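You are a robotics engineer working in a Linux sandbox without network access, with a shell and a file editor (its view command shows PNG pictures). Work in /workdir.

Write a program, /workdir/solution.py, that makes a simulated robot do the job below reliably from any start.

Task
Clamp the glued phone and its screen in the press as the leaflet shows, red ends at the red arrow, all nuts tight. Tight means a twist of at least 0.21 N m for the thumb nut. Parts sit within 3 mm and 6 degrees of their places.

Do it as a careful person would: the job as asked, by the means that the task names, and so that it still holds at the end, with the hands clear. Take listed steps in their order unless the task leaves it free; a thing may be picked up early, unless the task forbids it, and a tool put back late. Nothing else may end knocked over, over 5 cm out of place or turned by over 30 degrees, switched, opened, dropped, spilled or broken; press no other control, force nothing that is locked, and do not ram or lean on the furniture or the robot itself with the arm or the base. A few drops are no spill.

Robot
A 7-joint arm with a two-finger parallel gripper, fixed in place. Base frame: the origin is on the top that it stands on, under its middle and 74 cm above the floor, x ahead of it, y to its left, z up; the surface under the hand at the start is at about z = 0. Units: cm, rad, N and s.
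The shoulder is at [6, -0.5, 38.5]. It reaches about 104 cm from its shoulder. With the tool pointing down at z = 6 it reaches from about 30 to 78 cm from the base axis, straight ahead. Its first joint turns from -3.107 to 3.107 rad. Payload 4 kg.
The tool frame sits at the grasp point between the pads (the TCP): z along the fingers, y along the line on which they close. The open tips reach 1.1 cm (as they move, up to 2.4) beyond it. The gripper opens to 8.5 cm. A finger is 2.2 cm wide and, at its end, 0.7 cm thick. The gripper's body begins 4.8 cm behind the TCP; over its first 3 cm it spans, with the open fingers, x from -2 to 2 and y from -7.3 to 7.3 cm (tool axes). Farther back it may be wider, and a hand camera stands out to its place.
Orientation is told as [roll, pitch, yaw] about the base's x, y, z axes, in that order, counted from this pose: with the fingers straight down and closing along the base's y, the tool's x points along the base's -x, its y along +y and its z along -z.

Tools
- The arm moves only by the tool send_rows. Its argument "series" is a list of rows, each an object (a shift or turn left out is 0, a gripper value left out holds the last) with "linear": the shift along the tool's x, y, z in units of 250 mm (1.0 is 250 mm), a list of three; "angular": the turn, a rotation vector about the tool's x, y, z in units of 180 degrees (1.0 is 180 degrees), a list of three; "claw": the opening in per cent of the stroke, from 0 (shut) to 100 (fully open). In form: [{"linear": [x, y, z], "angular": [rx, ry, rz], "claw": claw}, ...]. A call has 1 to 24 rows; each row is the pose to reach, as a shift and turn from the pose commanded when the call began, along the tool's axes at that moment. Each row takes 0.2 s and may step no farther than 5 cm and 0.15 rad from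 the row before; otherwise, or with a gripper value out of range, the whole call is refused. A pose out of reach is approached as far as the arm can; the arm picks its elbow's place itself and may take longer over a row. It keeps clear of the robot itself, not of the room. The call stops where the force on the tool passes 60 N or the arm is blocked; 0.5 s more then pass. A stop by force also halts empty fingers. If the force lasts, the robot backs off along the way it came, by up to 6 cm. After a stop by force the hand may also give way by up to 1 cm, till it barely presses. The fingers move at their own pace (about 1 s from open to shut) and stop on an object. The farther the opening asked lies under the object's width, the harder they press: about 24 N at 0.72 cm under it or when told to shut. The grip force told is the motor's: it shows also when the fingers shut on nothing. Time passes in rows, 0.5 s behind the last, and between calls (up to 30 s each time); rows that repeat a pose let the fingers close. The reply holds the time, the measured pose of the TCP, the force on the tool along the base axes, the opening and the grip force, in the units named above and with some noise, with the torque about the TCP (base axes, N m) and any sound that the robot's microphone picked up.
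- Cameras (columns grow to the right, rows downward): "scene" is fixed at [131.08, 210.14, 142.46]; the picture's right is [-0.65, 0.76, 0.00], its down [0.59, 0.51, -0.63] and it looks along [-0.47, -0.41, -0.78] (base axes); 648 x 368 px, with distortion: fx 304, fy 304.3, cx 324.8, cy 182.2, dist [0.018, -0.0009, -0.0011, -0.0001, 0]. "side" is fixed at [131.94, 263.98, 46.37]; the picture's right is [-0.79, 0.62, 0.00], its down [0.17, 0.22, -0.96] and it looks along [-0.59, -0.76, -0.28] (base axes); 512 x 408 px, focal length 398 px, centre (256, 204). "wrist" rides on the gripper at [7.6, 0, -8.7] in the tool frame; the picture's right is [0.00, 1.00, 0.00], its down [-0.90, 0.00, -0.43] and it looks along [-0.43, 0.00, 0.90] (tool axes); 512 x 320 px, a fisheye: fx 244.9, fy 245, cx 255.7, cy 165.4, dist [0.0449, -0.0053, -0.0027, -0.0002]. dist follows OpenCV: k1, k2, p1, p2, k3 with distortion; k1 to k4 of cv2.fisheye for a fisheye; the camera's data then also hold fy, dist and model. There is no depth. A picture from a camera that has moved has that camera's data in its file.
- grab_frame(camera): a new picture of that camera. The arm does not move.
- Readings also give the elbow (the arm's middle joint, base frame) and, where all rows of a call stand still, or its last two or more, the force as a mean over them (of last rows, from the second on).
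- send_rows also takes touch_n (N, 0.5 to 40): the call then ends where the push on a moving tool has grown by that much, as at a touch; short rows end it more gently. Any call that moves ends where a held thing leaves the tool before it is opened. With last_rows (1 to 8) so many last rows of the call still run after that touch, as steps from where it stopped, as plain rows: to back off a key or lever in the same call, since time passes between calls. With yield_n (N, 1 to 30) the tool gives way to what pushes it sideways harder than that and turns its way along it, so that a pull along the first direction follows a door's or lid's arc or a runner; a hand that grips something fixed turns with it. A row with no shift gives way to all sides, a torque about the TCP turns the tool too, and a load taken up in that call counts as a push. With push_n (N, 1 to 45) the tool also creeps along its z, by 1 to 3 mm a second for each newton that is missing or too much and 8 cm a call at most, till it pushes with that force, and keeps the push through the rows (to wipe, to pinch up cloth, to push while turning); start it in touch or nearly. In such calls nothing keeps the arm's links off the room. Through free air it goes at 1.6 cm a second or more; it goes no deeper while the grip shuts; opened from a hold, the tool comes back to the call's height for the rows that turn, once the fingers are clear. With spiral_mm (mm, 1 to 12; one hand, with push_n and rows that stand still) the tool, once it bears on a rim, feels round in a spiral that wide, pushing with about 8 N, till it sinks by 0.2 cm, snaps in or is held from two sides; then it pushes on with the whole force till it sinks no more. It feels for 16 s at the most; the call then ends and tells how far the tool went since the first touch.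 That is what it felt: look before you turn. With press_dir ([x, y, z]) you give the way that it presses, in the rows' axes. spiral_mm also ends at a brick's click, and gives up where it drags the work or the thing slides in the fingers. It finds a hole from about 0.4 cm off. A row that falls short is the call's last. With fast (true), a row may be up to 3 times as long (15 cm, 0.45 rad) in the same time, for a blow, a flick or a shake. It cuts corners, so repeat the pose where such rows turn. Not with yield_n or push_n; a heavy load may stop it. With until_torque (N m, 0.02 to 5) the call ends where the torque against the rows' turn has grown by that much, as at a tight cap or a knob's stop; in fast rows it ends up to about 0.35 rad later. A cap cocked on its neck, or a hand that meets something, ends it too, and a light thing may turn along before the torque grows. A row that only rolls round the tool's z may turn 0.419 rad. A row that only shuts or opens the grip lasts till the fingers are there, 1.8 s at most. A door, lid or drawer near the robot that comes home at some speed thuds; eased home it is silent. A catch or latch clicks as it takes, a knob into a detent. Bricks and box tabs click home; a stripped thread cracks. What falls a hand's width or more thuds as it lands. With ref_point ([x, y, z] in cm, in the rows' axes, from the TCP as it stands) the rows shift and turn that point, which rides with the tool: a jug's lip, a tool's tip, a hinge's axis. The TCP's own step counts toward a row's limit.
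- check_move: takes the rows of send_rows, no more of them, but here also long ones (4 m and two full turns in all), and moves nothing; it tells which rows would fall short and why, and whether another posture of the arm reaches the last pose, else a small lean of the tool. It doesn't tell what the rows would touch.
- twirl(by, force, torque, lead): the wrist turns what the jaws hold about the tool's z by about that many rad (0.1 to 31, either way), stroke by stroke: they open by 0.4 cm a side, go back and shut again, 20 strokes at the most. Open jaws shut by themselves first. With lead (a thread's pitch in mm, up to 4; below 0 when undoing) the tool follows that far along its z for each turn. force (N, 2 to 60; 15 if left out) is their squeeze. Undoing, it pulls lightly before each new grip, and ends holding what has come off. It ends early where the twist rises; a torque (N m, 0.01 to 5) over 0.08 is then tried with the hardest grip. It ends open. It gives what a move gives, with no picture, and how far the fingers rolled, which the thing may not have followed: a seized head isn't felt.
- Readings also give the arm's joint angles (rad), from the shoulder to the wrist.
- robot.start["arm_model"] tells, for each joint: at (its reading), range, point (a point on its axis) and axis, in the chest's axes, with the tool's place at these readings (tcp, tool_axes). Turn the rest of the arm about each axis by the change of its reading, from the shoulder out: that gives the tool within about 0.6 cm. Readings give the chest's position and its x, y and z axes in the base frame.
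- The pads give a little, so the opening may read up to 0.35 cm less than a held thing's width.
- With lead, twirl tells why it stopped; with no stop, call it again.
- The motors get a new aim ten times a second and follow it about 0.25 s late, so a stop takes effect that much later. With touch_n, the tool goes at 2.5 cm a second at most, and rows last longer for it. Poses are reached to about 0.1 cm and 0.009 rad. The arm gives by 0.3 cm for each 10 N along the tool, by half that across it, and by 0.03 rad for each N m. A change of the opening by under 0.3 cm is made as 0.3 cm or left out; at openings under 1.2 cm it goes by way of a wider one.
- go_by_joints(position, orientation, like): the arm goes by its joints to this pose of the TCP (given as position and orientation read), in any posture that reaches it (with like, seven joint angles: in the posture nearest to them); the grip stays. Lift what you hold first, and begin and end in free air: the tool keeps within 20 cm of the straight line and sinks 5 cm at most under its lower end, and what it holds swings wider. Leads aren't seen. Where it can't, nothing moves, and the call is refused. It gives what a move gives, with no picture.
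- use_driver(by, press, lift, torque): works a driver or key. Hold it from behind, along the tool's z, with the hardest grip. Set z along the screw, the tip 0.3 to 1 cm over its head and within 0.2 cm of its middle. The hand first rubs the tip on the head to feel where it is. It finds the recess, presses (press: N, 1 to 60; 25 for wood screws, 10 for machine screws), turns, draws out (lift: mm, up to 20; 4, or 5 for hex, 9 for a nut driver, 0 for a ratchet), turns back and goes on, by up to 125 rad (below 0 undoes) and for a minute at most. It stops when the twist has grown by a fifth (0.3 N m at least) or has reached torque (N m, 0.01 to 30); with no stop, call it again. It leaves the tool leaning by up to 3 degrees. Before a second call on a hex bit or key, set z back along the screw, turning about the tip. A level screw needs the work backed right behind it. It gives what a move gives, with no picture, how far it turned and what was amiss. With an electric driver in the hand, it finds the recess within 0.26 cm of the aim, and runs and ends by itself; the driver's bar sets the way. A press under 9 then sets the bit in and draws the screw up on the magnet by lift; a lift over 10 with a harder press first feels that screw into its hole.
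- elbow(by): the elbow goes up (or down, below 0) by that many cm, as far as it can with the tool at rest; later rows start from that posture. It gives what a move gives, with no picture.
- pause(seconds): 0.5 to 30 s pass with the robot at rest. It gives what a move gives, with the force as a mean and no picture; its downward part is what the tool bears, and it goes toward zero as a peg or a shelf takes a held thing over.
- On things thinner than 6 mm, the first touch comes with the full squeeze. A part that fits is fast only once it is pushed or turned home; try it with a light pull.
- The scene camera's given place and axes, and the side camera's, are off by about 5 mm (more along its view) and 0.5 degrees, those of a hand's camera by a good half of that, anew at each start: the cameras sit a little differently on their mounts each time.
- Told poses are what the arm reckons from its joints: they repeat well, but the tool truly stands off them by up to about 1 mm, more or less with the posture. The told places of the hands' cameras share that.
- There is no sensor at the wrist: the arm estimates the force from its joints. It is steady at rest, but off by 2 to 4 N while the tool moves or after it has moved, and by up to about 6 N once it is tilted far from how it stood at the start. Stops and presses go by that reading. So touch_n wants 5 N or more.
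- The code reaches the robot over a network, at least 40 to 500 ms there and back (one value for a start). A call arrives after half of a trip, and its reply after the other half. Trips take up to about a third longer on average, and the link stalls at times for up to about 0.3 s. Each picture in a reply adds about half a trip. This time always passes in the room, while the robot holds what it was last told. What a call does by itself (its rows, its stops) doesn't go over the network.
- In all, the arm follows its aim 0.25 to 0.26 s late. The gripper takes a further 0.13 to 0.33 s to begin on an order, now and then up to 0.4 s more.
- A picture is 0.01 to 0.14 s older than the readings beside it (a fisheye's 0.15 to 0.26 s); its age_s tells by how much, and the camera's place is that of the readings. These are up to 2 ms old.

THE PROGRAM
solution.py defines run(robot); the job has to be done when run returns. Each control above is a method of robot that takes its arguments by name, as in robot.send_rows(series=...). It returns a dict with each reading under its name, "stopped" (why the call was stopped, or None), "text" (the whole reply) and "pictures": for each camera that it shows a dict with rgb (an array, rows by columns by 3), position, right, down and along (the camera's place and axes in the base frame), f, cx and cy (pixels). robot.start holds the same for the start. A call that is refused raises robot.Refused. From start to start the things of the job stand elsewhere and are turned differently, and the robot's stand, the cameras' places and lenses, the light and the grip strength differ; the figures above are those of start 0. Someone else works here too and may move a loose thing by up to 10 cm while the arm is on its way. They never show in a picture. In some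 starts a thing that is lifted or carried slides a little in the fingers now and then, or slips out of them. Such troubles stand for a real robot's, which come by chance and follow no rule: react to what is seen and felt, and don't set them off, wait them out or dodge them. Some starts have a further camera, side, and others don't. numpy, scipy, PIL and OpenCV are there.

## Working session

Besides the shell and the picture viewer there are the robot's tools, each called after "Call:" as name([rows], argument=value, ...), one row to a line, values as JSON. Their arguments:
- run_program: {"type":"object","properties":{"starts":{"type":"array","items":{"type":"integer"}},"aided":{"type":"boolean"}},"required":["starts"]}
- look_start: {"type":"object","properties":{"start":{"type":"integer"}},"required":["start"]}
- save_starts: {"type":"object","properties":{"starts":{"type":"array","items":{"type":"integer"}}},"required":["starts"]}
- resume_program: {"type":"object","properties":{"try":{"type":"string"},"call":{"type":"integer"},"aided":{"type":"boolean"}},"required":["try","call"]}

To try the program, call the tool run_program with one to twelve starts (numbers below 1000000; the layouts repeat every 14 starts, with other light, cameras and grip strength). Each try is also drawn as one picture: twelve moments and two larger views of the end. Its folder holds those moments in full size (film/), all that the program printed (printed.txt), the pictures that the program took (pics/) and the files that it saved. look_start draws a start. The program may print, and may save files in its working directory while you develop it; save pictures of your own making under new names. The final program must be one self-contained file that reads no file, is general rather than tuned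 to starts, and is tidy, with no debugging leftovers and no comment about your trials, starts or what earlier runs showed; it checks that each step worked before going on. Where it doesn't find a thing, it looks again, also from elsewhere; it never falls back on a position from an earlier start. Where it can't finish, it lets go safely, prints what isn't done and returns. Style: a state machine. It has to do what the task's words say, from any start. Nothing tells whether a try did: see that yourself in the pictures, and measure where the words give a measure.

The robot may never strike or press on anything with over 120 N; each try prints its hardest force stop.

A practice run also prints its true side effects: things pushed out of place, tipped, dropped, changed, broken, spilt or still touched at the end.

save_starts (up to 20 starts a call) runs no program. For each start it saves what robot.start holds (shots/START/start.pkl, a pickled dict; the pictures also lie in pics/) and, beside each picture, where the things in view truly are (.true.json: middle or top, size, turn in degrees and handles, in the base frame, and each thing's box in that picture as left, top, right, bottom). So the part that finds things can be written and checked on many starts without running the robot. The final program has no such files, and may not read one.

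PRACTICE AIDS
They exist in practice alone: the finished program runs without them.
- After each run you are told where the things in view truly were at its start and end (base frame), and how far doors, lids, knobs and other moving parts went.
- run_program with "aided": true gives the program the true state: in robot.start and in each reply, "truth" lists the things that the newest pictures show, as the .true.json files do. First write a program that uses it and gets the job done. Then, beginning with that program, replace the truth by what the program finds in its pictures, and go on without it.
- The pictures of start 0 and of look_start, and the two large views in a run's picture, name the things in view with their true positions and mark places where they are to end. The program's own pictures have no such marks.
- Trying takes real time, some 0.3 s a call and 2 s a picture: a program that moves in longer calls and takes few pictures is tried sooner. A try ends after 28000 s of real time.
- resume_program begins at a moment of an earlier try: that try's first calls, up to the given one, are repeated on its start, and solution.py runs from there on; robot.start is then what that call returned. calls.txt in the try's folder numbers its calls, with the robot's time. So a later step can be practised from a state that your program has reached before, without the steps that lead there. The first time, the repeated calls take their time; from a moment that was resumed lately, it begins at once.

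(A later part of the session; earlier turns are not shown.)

```bash
cd /workdir && wc -l dev/src/*.py
```

```text
    35 dev/src/00_head.py
   139 dev/src/10_geometry.py
   145 dev/src/20_robot.py
   186 dev/src/30_arm.py
   128 dev/src/40_camera.py
   106 dev/src/45_fit.py
    55 dev/src/50_room.py
   328 dev/src/55_things.py
   255 dev/src/60_bench.py
   303 dev/src/70_plan.py
   545 dev/src/80_job.py
  2225 total
```

```bash
cd /workdir && cat dev/src/80_job.py
```

```text
# ---------------------------------------------------------------------------- the job

THREAD_PITCH = 1.25  # mm
SNUG, TIGHT = 0.15, 0.4  # N m; tight is over the 0.21 asked for by more than the arm's own friction
NUT_ON, NUT_DOWN = 7.5, 6.75  # heights of a nut's underside: where the thread begins, and on the bush
LEAST_ROUNDS, MOST_ROUNDS = 3, 8  # of tightening: each nut that is tightened eases its neighbours
PATIENCE, MOST_STATES = 80, 700  # so many states may pass without a step being done, and in all


@dataclass
class Step:
    """A part goes to a seat in the base's frame; from the entry height on, pegs, posts or a hole guide it."""
    kind: Kind
    seat: np.ndarray
    entry: float

    def is_done_by(self, part):
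        return part.kind is self.kind and norm((part.pose - self.seat)[:3, 3]) < 1.4


@dataclass
class Turning:
    """A nut, posed in the base's frame, is to be turned until it takes the torque."""
    nut: Thing
    torque: float
    stalls: int = 0  # so many times in a row it has not come down
    misses: int = 0  # so many times in a row it was not to be seen


def leaflet_steps():
    layers = ((PAD, 1.4), (PHONE, 2.4), (SCREEN, 3.1), (PAD, 3.35))
    return ([Step(PEG, shift([x, y, 0.4]), BASE_TOP) for x, y in HOLES]
            + [Step(kind, shift(Z * height), 4.2) for kind, height in layers]
            + [Step(PLATE, shift(Z * 4.35), POST_TOP)]
            + [Step(BUSH, shift([x, y, 5.35]), POST_TOP) for x, y in POSTS]
            + [Step(NUT, shift([x, y, NUT_ON]), POST_TOP) for x, y in POSTS])


class Job:
    """The state machine. Each state is a method that returns the next one, or None at the end."""

    def __init__(self, robot):
        self.arm = Arm(robot)
        self.bench = Bench(self.arm)
        self.planner = Planner(self.arm, self.bench)
        self.leaflet = leaflet_steps()
        self.views = []  # the pictures of the survey
        self.part = None  # the loose part that is being fetched
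        self.move = Move()  # where the hand works, or is to work next
        self.exit = None  # where the hand has to go back to before it may travel
        self.doubts = []  # places that have to be looked at before the work goes on
        self.turnings = []  # the nuts to be turned next, each with its torque
        self.rounds = 0  # of tightening
        self.holding = 0  # so many nuts in a row have stood the twist without giving
        self.unchecked = False  # whether the parts in the press have to be checked before the next one goes in
        self.clearing = False  # whether the press is being opened again
        self.may_reopen = True
        self.home = None  # where the press stood when the plate went on
        self.effort = self.setbacks = 0  # since the last step was done

    def run(self):
        state = self.survey
        for count in itertools.count():
            self.effort += 1
            try:
                state = state() if self.effort < PATIENCE and count < MOST_STATES else self.give_up()
            except (Trouble, self.arm.robot.Refused) as trouble:
                state = self.after_setback(trouble)
            if not state:
                return

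    def after_setback(self, trouble):
        print(f'Setback: {trouble}.')
        self.setbacks += 1
        if isinstance(trouble, Dropped):
            self.bench.held = None
            self.doubts.append(self.arm.pose[:3, 3])
        elif self.move:
            self.doubts.append(self.move.tool[:3, 3])
            if not isinstance(trouble, Moved) or self.setbacks > 1:
                self.planner.failed.append(self.move.tool)
        if self.doubts and self.bench.seated and not self.bench.in_press(PLATE) and not isinstance(trouble, Moved):
            self.unchecked |= self.bench.base.solids[0].distance(self.doubts[-1] * (1, 1, 0)) < 12
        return self.recover

    @property
    def steps(self):
        """The steps that are still to be done."""
        return [step for step in self.leaflet if not any(map(step.is_done_by, self.bench.seated))]

    @property
    def step(self):
        return self.steps[0]

    @property
    def is_tight(self):
        return self.rounds >= LEAST_ROUNDS and self.holding >= len(POSTS) and not self.turnings

    def seat_of(self, part):
        """The seat that the part is to go to now; None if it is not its turn."""
        return self.step.seat if self.steps and part.kind is self.step.kind and not self.unchecked else None

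    def is_seated(self, part, step):
        """Whether the part lies in the seat of the step; a nut may be anywhere on the thread."""
        seat = self.bench.base.pose @ step.seat
        depths = (0, 0.6) if part.kind is NUT else (0,)
        return part.kind is step.kind and any(part.lies_at(shift(-depth * Z) @ seat) for depth in depths)

    def enter_in_press(self, step):
        self.bench.seated.append(Thing(step.kind, step.seat))
        if step.kind is PLATE:
            self.home = self.bench.base.middle
        if step.kind is NUT:
            self.turnings.append(Turning(self.bench.seated[-1], SNUG))

    def step_done(self):
        self.effort, self.setbacks, self.planner.failed = 0, 0, []
        return self.choose

    def approach(self):
        """Travels to where the way to the planned work begins."""
        self.arm.travel(self.move.joints, self.bench.airspace())
        self.exit = self.arm.pose[:3, 3]

    def back_out(self):
        if self.exit is not None:
            self.arm.glide(shift(self.exit - self.arm.pose[:3, 3]) @ self.arm.pose, 1.0)
        self.exit = None

    def advance(self, target):
        if self.arm.glide(target, 0.5, touch_n=10):
            raise Trouble('the hand met something on its way')

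    def sight(self, views):
        """Measures the part that the hand is going for; returns whether it still lies as the plan has it."""
        part, planned = self.part, copy.copy(self.part)
        if not (self.bench.follow(part, views[-1:]) and self.bench.follow(part, views)):
            raise Moved(f'the {part.kind.name} is not where it was')
        return norm(part.middle - planned.middle) < 1.2 and norm(rotation_of(invert(planned.pose) @ part.pose)) < 0.3

    def sees_hold(self, view):
        """Whether the picture shows how the part sits in the fingers."""
        kind = self.bench.held.kind
        if self.arm.opening < kind.width - 0.6:
            raise Dropped(f'the {kind.name} has left the fingers')
        return self.bench.follow_held(view)

    def let_go(self):
        kind, self.bench.held = self.bench.held.kind, None
        self.arm.grip(kind.width + RELEASE_BY)
        self.back_out()

    # ---- finding things

    def survey(self):
        """Looks the table over from high up, for the room and the large things."""
        arm, bench = self.arm, self.bench
        arm.glide(shift(Z * max(0, 38 - arm.pose[2, 3])) @ arm.pose)
        self.views = bench.look_over(bench.look_around(), 11)
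        bench.calibrate(self.views)
        bench.take_stock(FIXTURES, self.views, bench.table)
        return self.calibrate

    def calibrate(self):
        """Measures the base and the camera from close by, and then finds the parts in all the pictures."""
        bench = self.bench
        close = [bench.look_at(bench.base.middle, distance, yaw_of(bench.base.pose) + side * math.pi / 2)
                 for side, distance in enumerate((30, 20, 22, 20))]
        bench.calibrate(close)
        bench.take_stock(FIXTURES + PARTS, self.views + close, bench.table)
        self.views = []
        return self.search if any(bench.missing(kind) for kind in PARTS) else self.choose

    def search(self):
        """Looks the whole table over again, from other places, for what is missing."""
        bench = self.bench
        self.effort += 10
        views = bench.look_over([], 8)
        if not bench.follow_press(views):
            bench.find_press(views)
        bench.take_stock(FIXTURES, views, bench.table)
        bench.take_stock(PARTS, views, bench.table, fallen=True)
        is_lost = self.effort > 20 and (bench.missing(BUSH) or bench.missing(NUT))
        return self.reopen if is_lost and self.may_reopen and bench.in_press(PLATE) and not bench.in_press(NUT) else self.choose

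    def reopen(self):
        """Has the bushes and the plate taken off again: a part that is nowhere else may have rolled under the plate."""
        for part in self.bench.in_press(BUSH) + self.bench.in_press(PLATE):
            self.bench.unseat(part)
        self.unchecked, self.clearing, self.may_reopen = True, True, False
        return self.step_done()

    def recover(self):
        """Backs away from where something went wrong. What the hand still holds is tried again or, in turn, set aside."""
        if self.views or not self.bench.every(BASE):
            self.bench.things, self.effort = [], self.effort + 10
            return self.survey
        move, self.move = self.move, Move()
        try:
            if move and self.exit is not None and not self.bench.held:
                self.arm.grip(move.opening)
            self.back_out()
        finally:
            self.exit = None
        if self.bench.held:
            return self.carry if self.setbacks % 2 else self.park
        return self.choose if self.doubts else self.search

    def examine(self):
        """Looks closely at a place in doubt, from three sides. If that is the press, with nothing on top, its parts are checked."""
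        bench, place, self.move = self.bench, self.doubts.pop() * (1, 1, 0), Move()
        bearing = math.atan2(*(place - self.arm.kinematics.shoulder)[1::-1])
        views = [bench.look_at(place, distance, bearing + side) for distance, side in ((26, -1.2), (36, 0), (26, 1.2))]
        area = Solid(shift(place), (22, 22, 20))
        bench.review(views, area)
        if self.unchecked and norm(place - bench.base.middle) < 7 and not bench.strays():
            self.unchecked = self.clearing = False
            bench.check_seats(views)
            bench.take_stock(PARTS, views, area, fallen=True)
        return self.choose

    # ---- fetching a part

    def choose(self):
        """Decides what is to be done next. What has strayed into the press comes before the next step."""
        bench = self.bench
        if self.doubts:
            return self.examine
        if self.turnings:
            return self.reach_nut
        if not self.steps:
            return self.finish if self.is_tight else self.tighten
        for part, step in itertools.product(bench.every(self.step.kind), self.steps):
            if self.is_seated(part, step) and not self.clearing:
                bench.things.remove(part)
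                self.enter_in_press(step)
                return self.step_done()
        if bench.strays():
            return self.fetch(bench.strays()[:1])
        if self.unchecked:
            self.doubts.append(bench.base.middle)
            return self.examine
        if self.step.kind is SCREEN and bench.every(SCREEN_BACK):
            return self.fetch(bench.every(SCREEN_BACK))
        if not bench.every(self.step.kind) or (self.step.kind is NUT and bench.missing(NUT)):
            return self.search
        self.move = self.planner.sliding(self.home) if self.step.kind is NUT else Move()
        if self.move:
            return self.slide_press
        return self.fetch(sorted(bench.every(self.step.kind), key=lambda part: abs(self.arm.radius(part.middle) - HANDY)))

    def fetch(self, parts):
        """Plans to take the first of the parts that lies well for it or, failing that, to draw one to a better place."""
        planner = self.planner
        for self.part in parts:
            self.move = planner.picking(self.part, self.seat_of(self.part))
            if self.move.cost < TOWING_COST and planner.failures_at(self.part) < 2:
                return self.take
        for self.part in parts:
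            self.move = planner.towing(self.part) if self.part.kind in FLATS else planner.nudging(self.part)
            if self.move:
                return self.drag
        self.move = planner.picking(self.part, self.seat_of(self.part))
        if self.move:
            return self.take
        self.doubts.append(self.part.middle)
        self.effort += 15
        raise Trouble(f'there is no way to take the {self.part.kind.name}')

    def drag(self):
        """Draws a part that cannot be taken where it lies to a better place."""
        arm, part, move = self.arm, self.part, self.move
        touch = invert(part.pose) @ move.tool
        arm.grip(move.opening)
        self.approach()
        if not self.sight([self.bench.look()]):
            self.back_out()
            return self.choose
        self.advance(shift(0.1 * move.way) @ part.pose @ touch)
        if move.presses:
            arm.glide(shift(-0.6 * Z) @ part.pose @ touch, 0.15, touch_n=5)
            arm.press(7)
            arm.stroke(shift(move.pull) @ arm.pose, 0.4, **arm.pressing(7))
        else:
            self.advance(part.pose @ touch)
            arm.grip(min(move.opening, part.kind.width - 0.3))
            self.advance(shift(move.pull + 0.1 * Z) @ arm.pose)
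            arm.grip(move.opening)
        arm.glide(shift(Z) @ arm.pose)
        self.exit = self.exit + move.pull
        self.back_out()
        self.doubts.append(part.middle + move.pull)
        self.planner.failed = []
        return self.choose

    def take(self):
        """Closes in on the part, measuring it twice on the way, grips it and lifts it."""
        arm, bench, part, move = self.arm, self.bench, self.part, self.move
        grasp = invert(part.pose) @ move.tool
        arm.grip(move.opening)
        self.approach()
        views = []
        for share in (0.4, 0.15):
            views.append(bench.look())
            if not self.sight(views):
                self.back_out()
                return self.choose
            self.advance(shift(share * move.way) @ part.pose @ grasp)
        deeper = 0.2 if part.kind.tip_height < 0 and self.planner.failures_at(part) else 0
        target = shift(-deeper * Z) @ part.pose @ grasp
        arm.glide(target, 0.3, touch_n=8)
        if not arm.is_at(target, 0.35):
            raise Trouble('the fingers met something')
        arm.grip(part.kind.width - 1.0)
        if abs(arm.opening - part.kind.width + 0.1) > 0.35:
            raise Trouble(f'the fingers missed the {part.kind.name}')
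        bench.things.remove(part)
        bench.held = Thing(part.kind, invert(target) @ shift((target - arm.pose)[2, 3] * Z) @ part.pose)
        self.back_out()
        return self.carry

    def carry(self):
        """Brings the part over its seat, if this grip allows that."""
        held = self.bench.held
        if not self.sees_hold(self.bench.look()) or self.seat_of(held) is None:
            return self.park
        self.move = self.planner.seating(held, self.step.seat)
        if self.move.cost > PARKING_COST:
            return self.park
        self.approach()
        return self.seat

    def park(self):
        """Sets the part down on the table, to be taken anew from there."""
        arm, bench, held = self.arm, self.bench, self.bench.held
        self.move = self.planner.parking(held, self.seat_of(held))
        if not self.move:
            self.effort += 15
            raise Trouble(f'there is no place to set the {held.kind.name} down')
        goal = self.move.tool @ held.pose
        self.approach()
        self.sees_hold(bench.look())
        self.advance(shift(Z) @ goal @ invert(held.pose))
        arm.glide(shift(-0.1 * Z) @ goal @ invert(held.pose), 0.15, touch_n=6)
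        parked = Thing(held.kind, arm.pose @ held.pose)
        if parked.will_fall_over:
            self.doubts.append(parked.middle)
        else:
            bench.things.append(parked.on_table())
        self.let_go()
        return self.choose

    # ---- putting it in the press

    def seat(self):
        """Lowers the part to its seat, measuring it and the base twice on the way."""
        arm, bench, step, held = self.arm, self.bench, self.step, self.bench.held
        goal, planned = invert(bench.base.pose) @ self.move.tool @ held.pose, held.middle

        def tool_at(height):
            return shift(Z * height) @ bench.base.pose @ goal @ invert(held.pose)

        def is_down():
            return arm.pose[2, 3] - tool_at(0)[2, 3] < (0.3 if step.kind in (PEG, NUT) else 0.5)

        entry = step.entry - step.seat[2, 3]
        for clearance in (1.0, 0.5):
            view = bench.look()
            if not self.sees_hold(view):
                raise Trouble(f'the {step.kind.name} does not show clearly in the fingers')
            if norm(held.middle - planned) > 0.4:
                self.back_out()
                return self.carry
            if not bench.follow_press([view]):
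                raise Trouble('the base is not where it was')
            self.advance(tool_at(entry + clearance))
        arm.glide(tool_at(0.05 if step.kind in FLATS else -0.2), 0.15, touch_n=6 if step.kind.is_round else 10)
        if step.kind.is_round:
            arm.press(6)
            if not is_down():
                arm.feel_for_hole()
        self.sees_hold(bench.look())
        if not is_down():
            raise Trouble(f'the {step.kind.name} does not go down to its seat')
        if step.kind is NUT:
            bench.held = None
            self.enter_in_press(step)
            return self.screw
        self.let_go()
        return self.confirm

    def confirm(self):
        """Checks that the part has stayed in its seat. Before a pad or the plate hides more, the whole press is to be checked."""
        bench, view = self.bench, self.bench.look()
        bench.follow_press([view])
        part = Thing(self.step.kind, bench.base.pose @ self.step.seat)
        bench.things.append(part)
        if not (bench.follow(part, [view]) and self.is_seated(part, self.step)):
            raise Trouble(f'the {part.kind.name} does not show in its seat')
        self.unchecked = self.steps[1].kind in (PAD, PLATE)
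        return self.choose

    # ---- the nuts

    def slide_press(self):
        """Slides the press a little, by the plate's knob, because the hand has no room to turn a nut where it stands."""
        arm, bench, move = self.arm, self.bench, self.move
        grasp = invert(bench.base.pose) @ move.tool
        arm.grip(move.opening)
        self.approach()
        if not bench.follow_press([bench.look()]):
            raise Trouble('the base is not where it was')
        self.advance(bench.base.pose @ grasp)
        arm.grip(PLATE.width - 1.0)
        start = arm.pose
        try:
            arm.haul(move.pull)
            arm.grip(move.opening)
        finally:
            went = (arm.pose - start)[:3, 3] * (1, 1, 0)
            bench.base.pose, self.exit = shift(went) @ bench.base.pose, self.exit + went
        self.back_out()
        self.doubts.append(bench.base.middle)
        return self.choose

    def sees_nut(self, nut, view):
        """Measures how far down its post the nut is; returns whether the picture shows it there."""
        base, place = self.bench.base, nut.pose[:3, 3] * (1, 1, 0)
        fits = [fit(NUT.outlines[:1], base.pose @ shift(place + height * Z), [view], (0.05, 0.05, 0.4, 0, 0, 0), reach=0.5)
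                for height in (nut.pose[2, 3], NUT_ON, NUT_DOWN)]
        pose, support = max(fits, key=lambda pair: pair[1])
        if support > 0.5:
            nut.pose = shift(place + (invert(base.pose) @ pose)[2, 3] * Z)
        return support > 0.5

    def check_nut(self, turning):
        """Looks at the nut that is being turned. A fresh one that stays out of sight has to be found and put on again."""
        bench, view = self.bench, self.bench.look()
        bench.follow_press([view])
        turning.misses = 0 if self.sees_nut(turning.nut, view) else turning.misses + 1
        if turning.misses > 2 and turning.torque == SNUG:
            bench.seated.remove(self.turnings.pop(0).nut)
        if turning.misses:
            raise Trouble('the nut does not show on its post')

    def round_nut(self, nut):
        """The tool's pose with the fingers round the nut: leaning as planned, and rolled as it is now."""
        upright = self.move.tool @ about(Z, yaw_of(invert(self.move.tool) @ self.arm.pose))
        tips = apply(upright, [tip_reach(NUT.width) * Z])[0]
        return shift((self.bench.base.pose @ nut.pose)[:3, 3] + NUT.tip_height * Z - tips) @ upright

    def reach_nut(self):
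        """Brings the open fingers round the nut that is to be turned."""
        turning = self.turnings[0]
        self.move = self.planner.turning(Thing(NUT, self.bench.base.pose @ turning.nut.pose))
        if not self.move:
            self.effort += 15
            raise Trouble('a nut is out of reach')
        self.arm.grip(self.move.opening)
        self.approach()
        self.check_nut(turning)
        self.advance(self.round_nut(turning.nut))
        return self.unscrew if turning.stalls > 2 else self.screw

    def screw(self):
        """Runs the nut down to its bush, or gives it one more turn at the most: the plate would tilt under a single nut.

        A nut that is down and gives no more either takes the torque or lets the hardest grip slip, which is as much.
        """
        turning = self.turnings[0]
        nut, height = turning.nut, turning.nut.pose[2, 3]
        turns = np.clip(10 * (height - NUT_DOWN) / THREAD_PITCH, 1, 2)
        firm, rolled = self.arm.twirl(2 * math.pi * turns, turning.torque, THREAD_PITCH)
        self.check_nut(turning)
        gives = rolled > math.pi and nut.pose[2, 3] < height - 0.07
        if gives or turning.torque == SNUG:
            self.holding = 0
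        if nut.pose[2, 3] < NUT_DOWN + (0.15 if gives and not firm else 0.35):
            self.holding += not gives and turning.torque == TIGHT
            self.turnings.pop(0)
            self.back_out()
            return self.step_done()
        turning.stalls = 0 if gives else turning.stalls + 1
        if self.arm.joints[5] < 0.45:  # turning straightens the wrist, and a straight wrist makes the arm swing about
            self.back_out()
            return self.reach_nut
        self.arm.glide(self.round_nut(nut), 0.3)
        return self.unscrew if turning.stalls > 2 else self.screw

    def unscrew(self):
        """Turns a nut that does not go on back by a turn and presses it on anew, so that it may find its thread."""
        arm, turning = self.arm, self.turnings[0]
        turning.stalls = 0
        self.effort += 5
        arm.twirl(-2 * math.pi, TIGHT, -THREAD_PITCH)
        arm.grip(NUT.width - 1.0)
        arm.press(6)
        arm.grip(self.move.opening)
        self.check_nut(turning)
        arm.glide(self.round_nut(turning.nut), 0.3)
        return self.screw

    def tighten(self):
        """Has the nuts tightened crosswise. That goes on, round after round, until none of them gives any more."""
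        self.rounds += 1
        if self.rounds > MOST_ROUNDS:
            return self.give_up
        self.turnings = [Turning(nut, TIGHT) for nut in self.bench.in_press(NUT)]
        return self.choose

    # ---- the end

    def finish(self):
        """Draws the hand well back and checks, from as many sides as it takes, that all the nuts are down."""
        bench, self.move = self.bench, Move()
        unseen = bench.in_press(NUT)
        for bearing in self.arm.random.uniform(0, math.pi) + np.array([0, 2, 1, 3]) * math.pi / 2:
            view = bench.look_at(bench.base.middle, 30, bearing)
            if bench.follow_press([view]):
                unseen = [nut for nut in unseen if not (self.sees_nut(nut, view) and nut.pose[2, 3] < NUT_DOWN + 0.4)]
            if not unseen:
                print('Done: the press is assembled and all four nuts are tight.')
                return None
        self.effort += 20
        raise Trouble('not all the nuts show down on their posts')

    def give_up(self):
        """Lets go safely, draws the hand back and says what is left to do."""
        arm, bench = self.arm, self.bench
        with contextlib.suppress(Trouble, arm.robot.Refused):
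            self.recover()
            if bench.held:
                self.park()
        with contextlib.suppress(Trouble, arm.robot.Refused):
            if bench.held:
                self.exit = arm.pose[:3, 3]
                arm.glide(shift(-arm.pose[2, 3] * Z) @ arm.pose, 0.3, touch_n=6)
                self.let_go()
        left = [f'putting in a {step.kind.name}' for step in self.steps]
        left += ['tightening the nuts'] * (not self.is_tight)
        print('Not done:', ', '.join(left + ['the final check']) + '.')


def run(robot):
    Job(robot).run()
```

```bash
cd /workdir && cat dev/src/70_plan.py
```

```text
# ---------------------------------------------------------------------------- choosing grasps

LEANS = np.radians(np.arange(-60, 61, 12))
SLIGHT_LEANS = np.radians([-8, -6, -4, -2, 2, 4, 6, 8])  # for a nut whose post the upright hand does not reach
LOOK_BACK = 11  # so far before a grasp the hand stops for its first picture
OPEN_BY = (1.9, 0.9)  # so much wider than a part the fingers open: where there is room, and where there is not
RELEASE_BY = 0.9
HOOK_GAP = 2.0  # so far behind a pad's edge the finger tips come down to hook it
UPRIGHT_REACH = (25.0, 71.0)  # between these distances from the shoulder the upright hand has room to turn a nut
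LEEWAY = 4.2  # so far the press may be slid from its place
PARKING_COST, TOWING_COST = 10.0, 28.0
HANDY = 48  # the arm works best this far from its shoulder


def ways_out(tools):
    """Straight ways to a part and away with it: between the hand's axis and the vertical, or bent away from the stand."""
    back = -tools[:, :3, 2]
    places, plate = tools[:, :2, 3], STAND[0].corners()[:, :2]
    away = np.c_[unit(places - np.clip(places, plate.min(0) + 2, plate.max(0) - 2)), np.zeros(len(tools))]
    return LOOK_BACK * unit(np.array([unit(back + Z), back, unit(back + Z) + 0.5 * away, back + 0.5 * away]))


def leaning(opening, leans):
    """Tool poses whose fingers close on the z axis with their lowest corner at z = 0."""
    across = -1.1 * np.clip(leans / 0.8, -1, 1)
    rise = (1.1 - np.abs(across)) * np.abs(np.sin(leans))
    tips = np.outer(across, X) + tip_reach(opening) * Z
    return shift(np.outer(rise, Z)) @ DOWNWARD @ about(Y, leans) @ shift(-tips)


def grasps(thing, layered=False):
    """Tool poses that grip the thing as it lies, and how awkward each is.

    Once there are layers in the press, a peg has to be held at the fingers' edge to go in beside them.
    """
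    kind, stance = thing.kind, thing.pose @ shift(Z * thing.kind.tip_height)
    spins, offsets, leans = SPINS, (0,), np.r_[LEANS, SLIGHT_LEANS] if kind is NUT else LEANS
    if kind in FLATS:
        spins, offsets, leans = (0, math.pi), (0, -1.5, 1.5, -3, 3, -4.5, 4.5), LEANS[1:-1]
    elif thing.is_lying:
        stance = level(*thing.middle[:2], thing.underside + 0.15, math.atan2(thing.pose[1, 2], thing.pose[0, 2]))
        spins, offsets = (0, math.pi), (0.7, 0, -0.7) if kind is PEG else (0, -0.4, 0.4, -0.9, 0.9)
    elif thing.is_upside_down:
        stance = level(*thing.middle[:2], thing.underside + 0.15, 0)
    asides = (0.7, -0.7) if kind is PEG and layered and not thing.is_lying else (0,)
    spin, offset, lean, aside = grid(spins, offsets, leans, asides).T
    place = shift(np.outer(offset, X)) @ about(Z, spin) @ shift(np.outer(aside, X))
    tools, awkward = place @ leaning(kind.width, lean), 0.6 * np.abs(offset - offsets[0]) + 3 * lean ** 2
    roll = math.atan2(*stance[2, 1:3])
    if kind in FLATS and abs(roll) > 0.15:  # propped on one side: a level hand gets down to its lower edge
        lowered = shift(-abs(stance[2, 1]) * kind.width / 2 * Z) @ stance @ about(X, -roll)
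        return np.r_[stance @ tools, lowered @ tools], np.r_[awkward, awkward + 3]
    return stance @ tools, awkward


def holds(kind):
    """Places on a flat thing where the shut finger tips can draw it, and which way its edge faces if they hook behind that.

    Elsewhere they press on its top, beside the phone's glue. A pad under pressure would take the tray along.
    """
    (length, width, _), top = kind.body[0].half, kind.body[0].top
    places = [(x, -0.7, top) for x in (-2.4, 0, 4)] if kind is PHONE else [(x, 0, top) for x in (-4.4, 0, 4.4)]
    hooks = [(place + side * width * Y, side * Y) for place in places for side in (-1, 1)]
    hooks += [(top * Z + side * length * X, side * X) for side in (-1, 1)]
    return [(place, np.zeros(3)) for place in places] + hooks * (kind is PAD)


@dataclass
class Move:
    """A tool pose to work at, the way from there to where the hand comes from, and the posture at that place."""
    cost: float = np.inf
    tool: np.ndarray = None
    way: np.ndarray = None
    joints: np.ndarray = None
    opening: float = 0.0
    pull: np.ndarray = None  # for drawing a part along
    presses: bool = False  # whether the finger tips bear on its top for that

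    def __bool__(self):
        return self.tool is not None


def cheapest(moves):
    return min(moves, key=lambda move: move.cost, default=Move())


class Planner:
    """Weighs up the ways to take a part and to set it down."""

    def __init__(self, arm, bench):
        self.arm, self.bench = arm, bench
        self.failed = []  # tool poses at which the work went wrong

    def failures_at(self, thing):
        return sum(norm(tool[:3, 3] - thing.middle) < 8 for tool in self.failed)

    def rate(self, tools, ways, extra, opening, floor, thing=None):
        """Those of the tool poses that the hand can get to on one of the ways, the cheapest first.

        The finger tips may go down to the floor, and so are not kept off what lies lower. The thing
        is what they go for: it is not in their way, but has to get clear of the stand itself.
        """
        kinematics, spare = self.arm.kinematics, 0.05 if thing else 0.02  # a part that is still to be measured needs leeway
        extra = extra + np.zeros(len(tools))
        for tool in self.failed:
            extra += 4 * (norm(tools[:, :3, 3] - tool[:3, 3]) + 3 * norm(rotation_of(invert(tool) @ tools)) < 1.4)
        space = Space(kinematics, [solid for solid in self.bench.obstacles(thing) if solid.top > floor + 0.3], opening)
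        index = np.flatnonzero(np.isfinite(extra) & (hand_height(tools, opening) > floor + 1.2) & (tools[:, 2, 2] < -0.4))
        if not len(index):
            return []
        joints, costs = self.arm.postures(tools[index], space, spare)
        moves, left = [], np.isfinite(costs)
        for number, way in enumerate(np.broadcast_to(ways, (len(ways), len(tools), 3))[:, index]):
            chosen = np.flatnonzero(left)
            if not len(chosen):
                break
            shifts = shift(np.multiply.outer((0, 0.12, 0.3, 0.45, 0.65, 1), way[chosen]))
            gap = np.min([space.hand_gap(moved @ tools[index[chosen]], 2.0) for moved in shifts], axis=0)
            if thing and opening:
                gap = np.minimum(gap, STAND[0].distance(apply(shifts, thing.solids[0].skin())).min((0, 2), initial=2.0))
            starts, reached = kinematics.solve(shifts[-1] @ tools[index[chosen]], joints[chosen], 6, spare)
            fine = reached & is_usable(starts) & (gap > 0.2) & (space.arm_gap(starts) > 0.5)
            total = costs[chosen] + extra[index[chosen]] + 2 * np.maximum(0, 1.5 - gap) ** 2 + 0.1 * number
            moves += [Move(total[i], tools[index[chosen[i]]], way[chosen[i]], starts[i], opening) for i in np.flatnonzero(fine)]
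            left[chosen[fine & (gap > 1)]] = False
        return sorted(moves, key=lambda move: move.cost)

    def placing(self, held, goals, height, drop, extra=0.0, thing=None):
        """The best way to set the held part down on one of the goals, coming from where its underside is that high.

        Where the hand would else get too low, the part may be let go above the goal by up to the drop.
        """
        kind, opening = held.kind, held.kind.width + RELEASE_BY
        tools, floor = goals @ invert(held.pose), min(apply(goals[0], solid.skin())[:, 2].min() for solid in kind.body)
        lowest = np.minimum(apply(tools, finger_tips(kind.width))[..., 2].min(1) + 0.1, hand_height(tools, opening) - 1.3)
        lifts = np.maximum(floor - lowest, 0)
        extra = extra + 3 * tilt_of(tools) ** 2 + np.where(lifts < drop, 2 * lifts, np.inf)
        ways = np.outer(height - floor - lifts, Z)[None]
        return cheapest(self.rate(shift(np.outer(lifts, Z)) @ tools, ways, extra, opening, floor, thing))

    def seating(self, held, seat, thing=None):
        """The best way to bring the held part to its seat. A nut needs a hand that is about upright, to be turned."""
        goals = alike(held.kind, self.bench.base.pose @ seat)
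        tilts = tilt_of(goals @ invert(held.pose)) * (held.kind is NUT)
        extra = np.where(tilts < 0.17, 15 * tilts, np.inf)
        return self.placing(held, goals, POST_TOP + 1.6, 1.2 if held.kind is BUSH else 0.3, extra, thing)

    def parking(self, held, seat):
        """The best way to set the held part down on a free spot of the table, from where it can be taken to its seat.

        A round part that cannot be stood up is laid down with its top toward the robot, or else left upside down.
        """
        kind, table = held.kind, self.bench.table
        radius, azimuth = grid(np.arange(34, 73, 2), np.arange(-1.8, 1.8, 0.05)).T
        spots = self.arm.kinematics.shoulder * (1, 1, 0) + radius[:, None] * about(Z, azimuth)[:, :3, 0]
        stances, (length, width, _) = shift(spots)[:, None] @ about(Z, SPINS), kind.body[0].extent
        thirds = apply(stances, np.outer((-2 / 3, 0, 2 / 3), length * X) + 0.5 * Z)
        room = np.min([solid.distance(thirds).min(-1) for solid in self.bench.obstacles()], axis=0)
        edge = (table.extent[:2] - np.abs(apply(invert(table.pose), thirds)[..., :2])).min((2, 3))
        room = np.minimum(room, edge - 3) - max(math.hypot(length / 3, width), 2.5)
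        costs = 0.04 * norm(spots - self.arm.pose[:3, 3])[:, None] + np.where(room > 0.8, 0.4 * np.maximum(0, 4 - room), np.inf)
        best, drop = Move(), 2.0 if kind.is_round else 3.0
        for _ in range(12):
            index = costs.min(1).argmin()
            if costs[index].min() >= best.cost or best.cost < PARKING_COST:
                break
            choices, extra = [stances[index]], costs[index]
            if kind.is_round:
                standing = Thing(kind, shift(spots[index]))
                lying = [standing.toppled(azimuth[index] + math.pi + swing).pose for swing in (-0.6, -0.3, 0, 0.3, 0.6)]
                choices, extra = [alike(kind, poses) for poses in (standing.pose, lying, standing.upended().pose)], extra.min()
            if kind is SCREEN_BACK:
                choices = [Thing(kind, stances[index]).overturned(slope).pose @ about(Z, end)
                           for slope in (1.0, 1.13, 1.26) for end in (0, math.pi)] + choices
            move = next(filter(None, (self.placing(held, goals, HEADROOM + 2.2, drop, extra) for goals in choices)), Move())
            if move:
                parked = Thing(kind, move.tool @ held.pose)
                move.cost = move.cost / 3 + (0 if parked.will_fall_over else min(self.picking(parked.on_table(), seat).cost, 40))
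            best = cheapest([best, move])
            costs[norm(spots - spots[index]) < 6] = np.inf
        return best

    def sunk(self, points, without, margin=0.0):
        """How far the deepest of the points lies under the table, or under a broad thing on it."""
        return np.maximum(ground(points, self.bench.others(without), margin) - points[..., 2], 0).max(-1)

    def picks(self, thing, without):
        """The ways to grip the thing, the cheapest first."""
        (tools, awkward), kind, moves = grasps(thing, bool(self.bench.in_press(PAD))), thing.kind, []
        core = apply(thing.pose, kind.body[0].skin() * (0.9, 0.8, 1))
        allowed = max(0.1, 0.04 - kind.tip_height) + self.sunk(core, without)  # a rough pose may itself be too low
        on_posts = kind in (PLATE, BUSH) and thing.underside > 4
        ways = LOOK_BACK * Z[None] if on_posts else ways_out(tools)
        for spare, extra in zip(OPEN_BY, (0, 1.5)):
            if cheapest(moves).cost > extra:
                tips = np.vstack([finger_tips(kind.width + share * spare) for share in (0, 0.5, 1)])
                depths = self.sunk(apply(tools, tips), without, 0.2)
                stubbing = 3 * depths + 100 * np.maximum(depths - allowed, 0)
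                moves += self.rate(tools, ways, awkward + extra + stubbing, kind.width + spare, thing.underside, without)
        return sorted(moves, key=lambda move: move.cost)

    def picking(self, thing, seat):
        """The best way to take the thing, counting what it then costs to seat it or, failing that, to park it."""
        best, weighed = Move(), []
        for pick in self.picks(thing, thing):
            held = Thing(thing.kind, invert(pick.tool) @ thing.pose)
            axis = held.pose[:3, 2:] if thing.kind.is_round else held.pose[:3]
            if pick.cost < best.cost and not any(np.allclose(axis, other, atol=0.01) for other in weighed):
                weighed.append(axis)
                if thing.kind is SCREEN_BACK:  # it has to point well ahead of the fingers to be turned over
                    pick.cost += min(8 * (5.5 - held.middle[2]), 1.5 * PARKING_COST)
                elif seat is not None:
                    upright = abs(held.pose[2, 2]) if thing.kind is BUSH else -held.pose[2, 2]
                    regrasps = thing.kind.is_round * sum(upright < limit for limit in (0.55, -0.55))  # till it stands
                    pick.cost += min(self.seating(held, seat, thing).cost, PARKING_COST + 6 * regrasps)
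                best = cheapest([best, pick])
        return best

    def first_to_pull(self, moves, pull, floor, thing=None):
        """The first of these moves from which the hand can go on along the pull."""
        for move in moves[:6]:
            along = shift(np.outer((0.33, 0.67, 1), pull)) @ move.tool
            if len(self.rate(along, move.way[None], 0, move.opening, floor, thing)) == 3:
                move.pull = pull
                return move
        return Move()

    def tows(self, thing):
        """Places for the shut finger tips and pulls that draw a flat thing along, the most promising first."""
        trays, body, options = self.bench.every(TRAY), thing.kind.body[0], []
        solids = [STAND[1]] + solids_of([other for other in self.bench.others(thing) if other not in trays])
        for (place, outward), heading, length in itertools.product(holds(thing.kind), SPINS[::2], (4.5, 8)):
            pull, outward, presses = length * about(Z, heading)[:3, 0], thing.pose[:3, :3] @ outward, not outward.any()
            if not presses and outward @ pull > -0.75 * length:
                continue
            poses = thing.towed(place, pull)
            rims = apply(poses[1:], body.skin()[:64])
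            room = min(min(solid.distance(rims * (1, 1, 0) + Z).min() for solid in solids), 2)
            if room < 0.3 or self.bench.table.distance(rims * (1, 1, 0)).max() > 0.1:
                continue
            track = apply(poses, [place])[:, 0]
            rubbing = (thing.kind is PAD) * ground(rims, trays).any(1)  # a pad clings to the tray
            if presses:
                risk = 15 * np.ptp(ground(track, trays)) + 3 * (thing.kind is PAD) + 1.5 * length * rubbing.mean()
            else:
                track, pull = track + HOOK_GAP * outward - 0.75 * Z, pull * (1 + 1.2 / length)
                risk = 100 * self.sunk(np.r_[track, track - HOOK_GAP * outward] - 0.1 * Z, thing) + 0.3 * length * rubbing.mean()
            end = Thing(thing.kind, Thing(thing.kind, poses[-1]).resting(trays))
            risk += 3 * self.sunk(rims, thing).max() + 30 * max(tilt_of(end.pose) - tilt_of(thing.pose), 0)
            rest = min(cheapest(self.picks(end, thing)).cost, 20 + 4 * rubbing[-1]) + 0.2 * abs(self.arm.radius(end.middle) - HANDY)
            options.append((rest + 0.2 * length + risk - room, track[0], pull, presses))
        return [option[1:] for option in sorted(options, key=lambda option: option[0])]

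    def towing(self, thing):
        """The best way to draw a flat thing, with the shut finger tips, to where it can be taken."""
        spin, lean = grid(SPINS, LEANS).T
        for place, pull, presses in self.tows(thing):
            tools, floor = shift(place) @ about(Z, spin) @ leaning(0, lean), min(thing.underside, place[2] - 0.2)
            moves = self.rate(tools, ways_out(tools), 3 * lean ** 2, 0, floor, thing if presses else None)
            if move := self.first_to_pull(moves, pull, floor, thing):
                move.presses = presses
                return move
        return Move()

    def nudging(self, thing):
        """The best way to get the finger tips round a round thing, however it lies, and slide it into the open."""
        floor = thing.underside
        opening = 2 * norm(np.vstack([solid.skin() for solid in thing.solids]) - thing.middle).max() + 0.7
        spin, aside, lean = grid(SPINS, (0, -0.7, 0.7), LEANS[1:-1]).T
        tools = level(*thing.middle[:2], floor + 0.2, 0) @ about(Z, spin) @ shift(np.outer(aside, X)) @ leaning(thing.kind.width, lean)
        moves = self.rate(tools, ways_out(tools), 3 * lean ** 2 + np.abs(aside), opening, floor, thing)
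        pulls = 3.5 * about(Z, SPINS)[:, :3, 0]
        solids = [solid for solid in self.bench.obstacles(thing) if solid.top > floor + 0.3]
        room = np.min([solid.distance(thing.middle + np.multiply.outer((0.4, 1), pulls)) for solid in solids], axis=0).sum(0)
        return next(filter(None, (self.first_to_pull(moves, pull, floor, thing) for pull in pulls[np.argsort(-room)[:8]])), Move())

    def sliding(self, home):
        """The best way to slide the press, by its plate's knob, to where the upright hand reaches the posts better, if need be."""
        base = self.bench.base
        heading, length = grid(SPINS, np.linspace(0, LEEWAY, 7)).T
        pulls = np.vstack([np.zeros(3), (home - base.middle) * (1, 1, 0) + length[:, None] * about(Z, heading)[:, :3, 0]])
        radii = self.arm.radius(apply(shift(pulls) @ base.pose, np.c_[POSTS, np.zeros(4)]))
        margin = np.minimum(radii - UPRIGHT_REACH[0], UPRIGHT_REACH[1] - radii).min(1)
        if margin[0] > -0.4:
            return Move()
        board, solids = base.solids[0], [STAND[1]] + solids_of([thing for thing in self.bench.things if thing is not base])
        rims = np.vstack([solid.skin() for solid in solids]) * (1, 1, 0) + 0.5 * Z
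        room = np.min([board.distance(rims - pulls[:, None]).min(1)]
                      + [solid.distance(board.skin() + pulls[:, None]).min(1) for solid in solids], axis=0)
        costs = 0.2 * norm(pulls) - 2 * margin.clip(max=1.5) - room.clip(max=2.5)
        costs[(margin < margin[0] + 0.8) | (room < 0.3)] = np.inf
        if not np.isfinite(costs.min()):
            return Move()
        tools, awkward = grasps(Thing(PLATE, base.pose @ self.bench.in_press(PLATE)[0].pose))
        moves = self.rate(tools, LOOK_BACK * Z[None], awkward, PLATE.width + OPEN_BY[0], POST_TOP)
        return self.first_to_pull(moves, pulls[costs.argmin()], POST_TOP)

    def turning(self, nut):
        """The best way to bring the fingers round a nut that sits on its post."""
        spin, lean = grid(SPINS, np.r_[0, SLIGHT_LEANS]).T
        tools = nut.pose @ shift(Z * NUT.tip_height) @ about(Z, spin) @ leaning(NUT.width, lean)
        return cheapest(self.rate(tools, 4 * Z[None], 15 * np.abs(lean), NUT.width + 1.2, POST_TOP))
```

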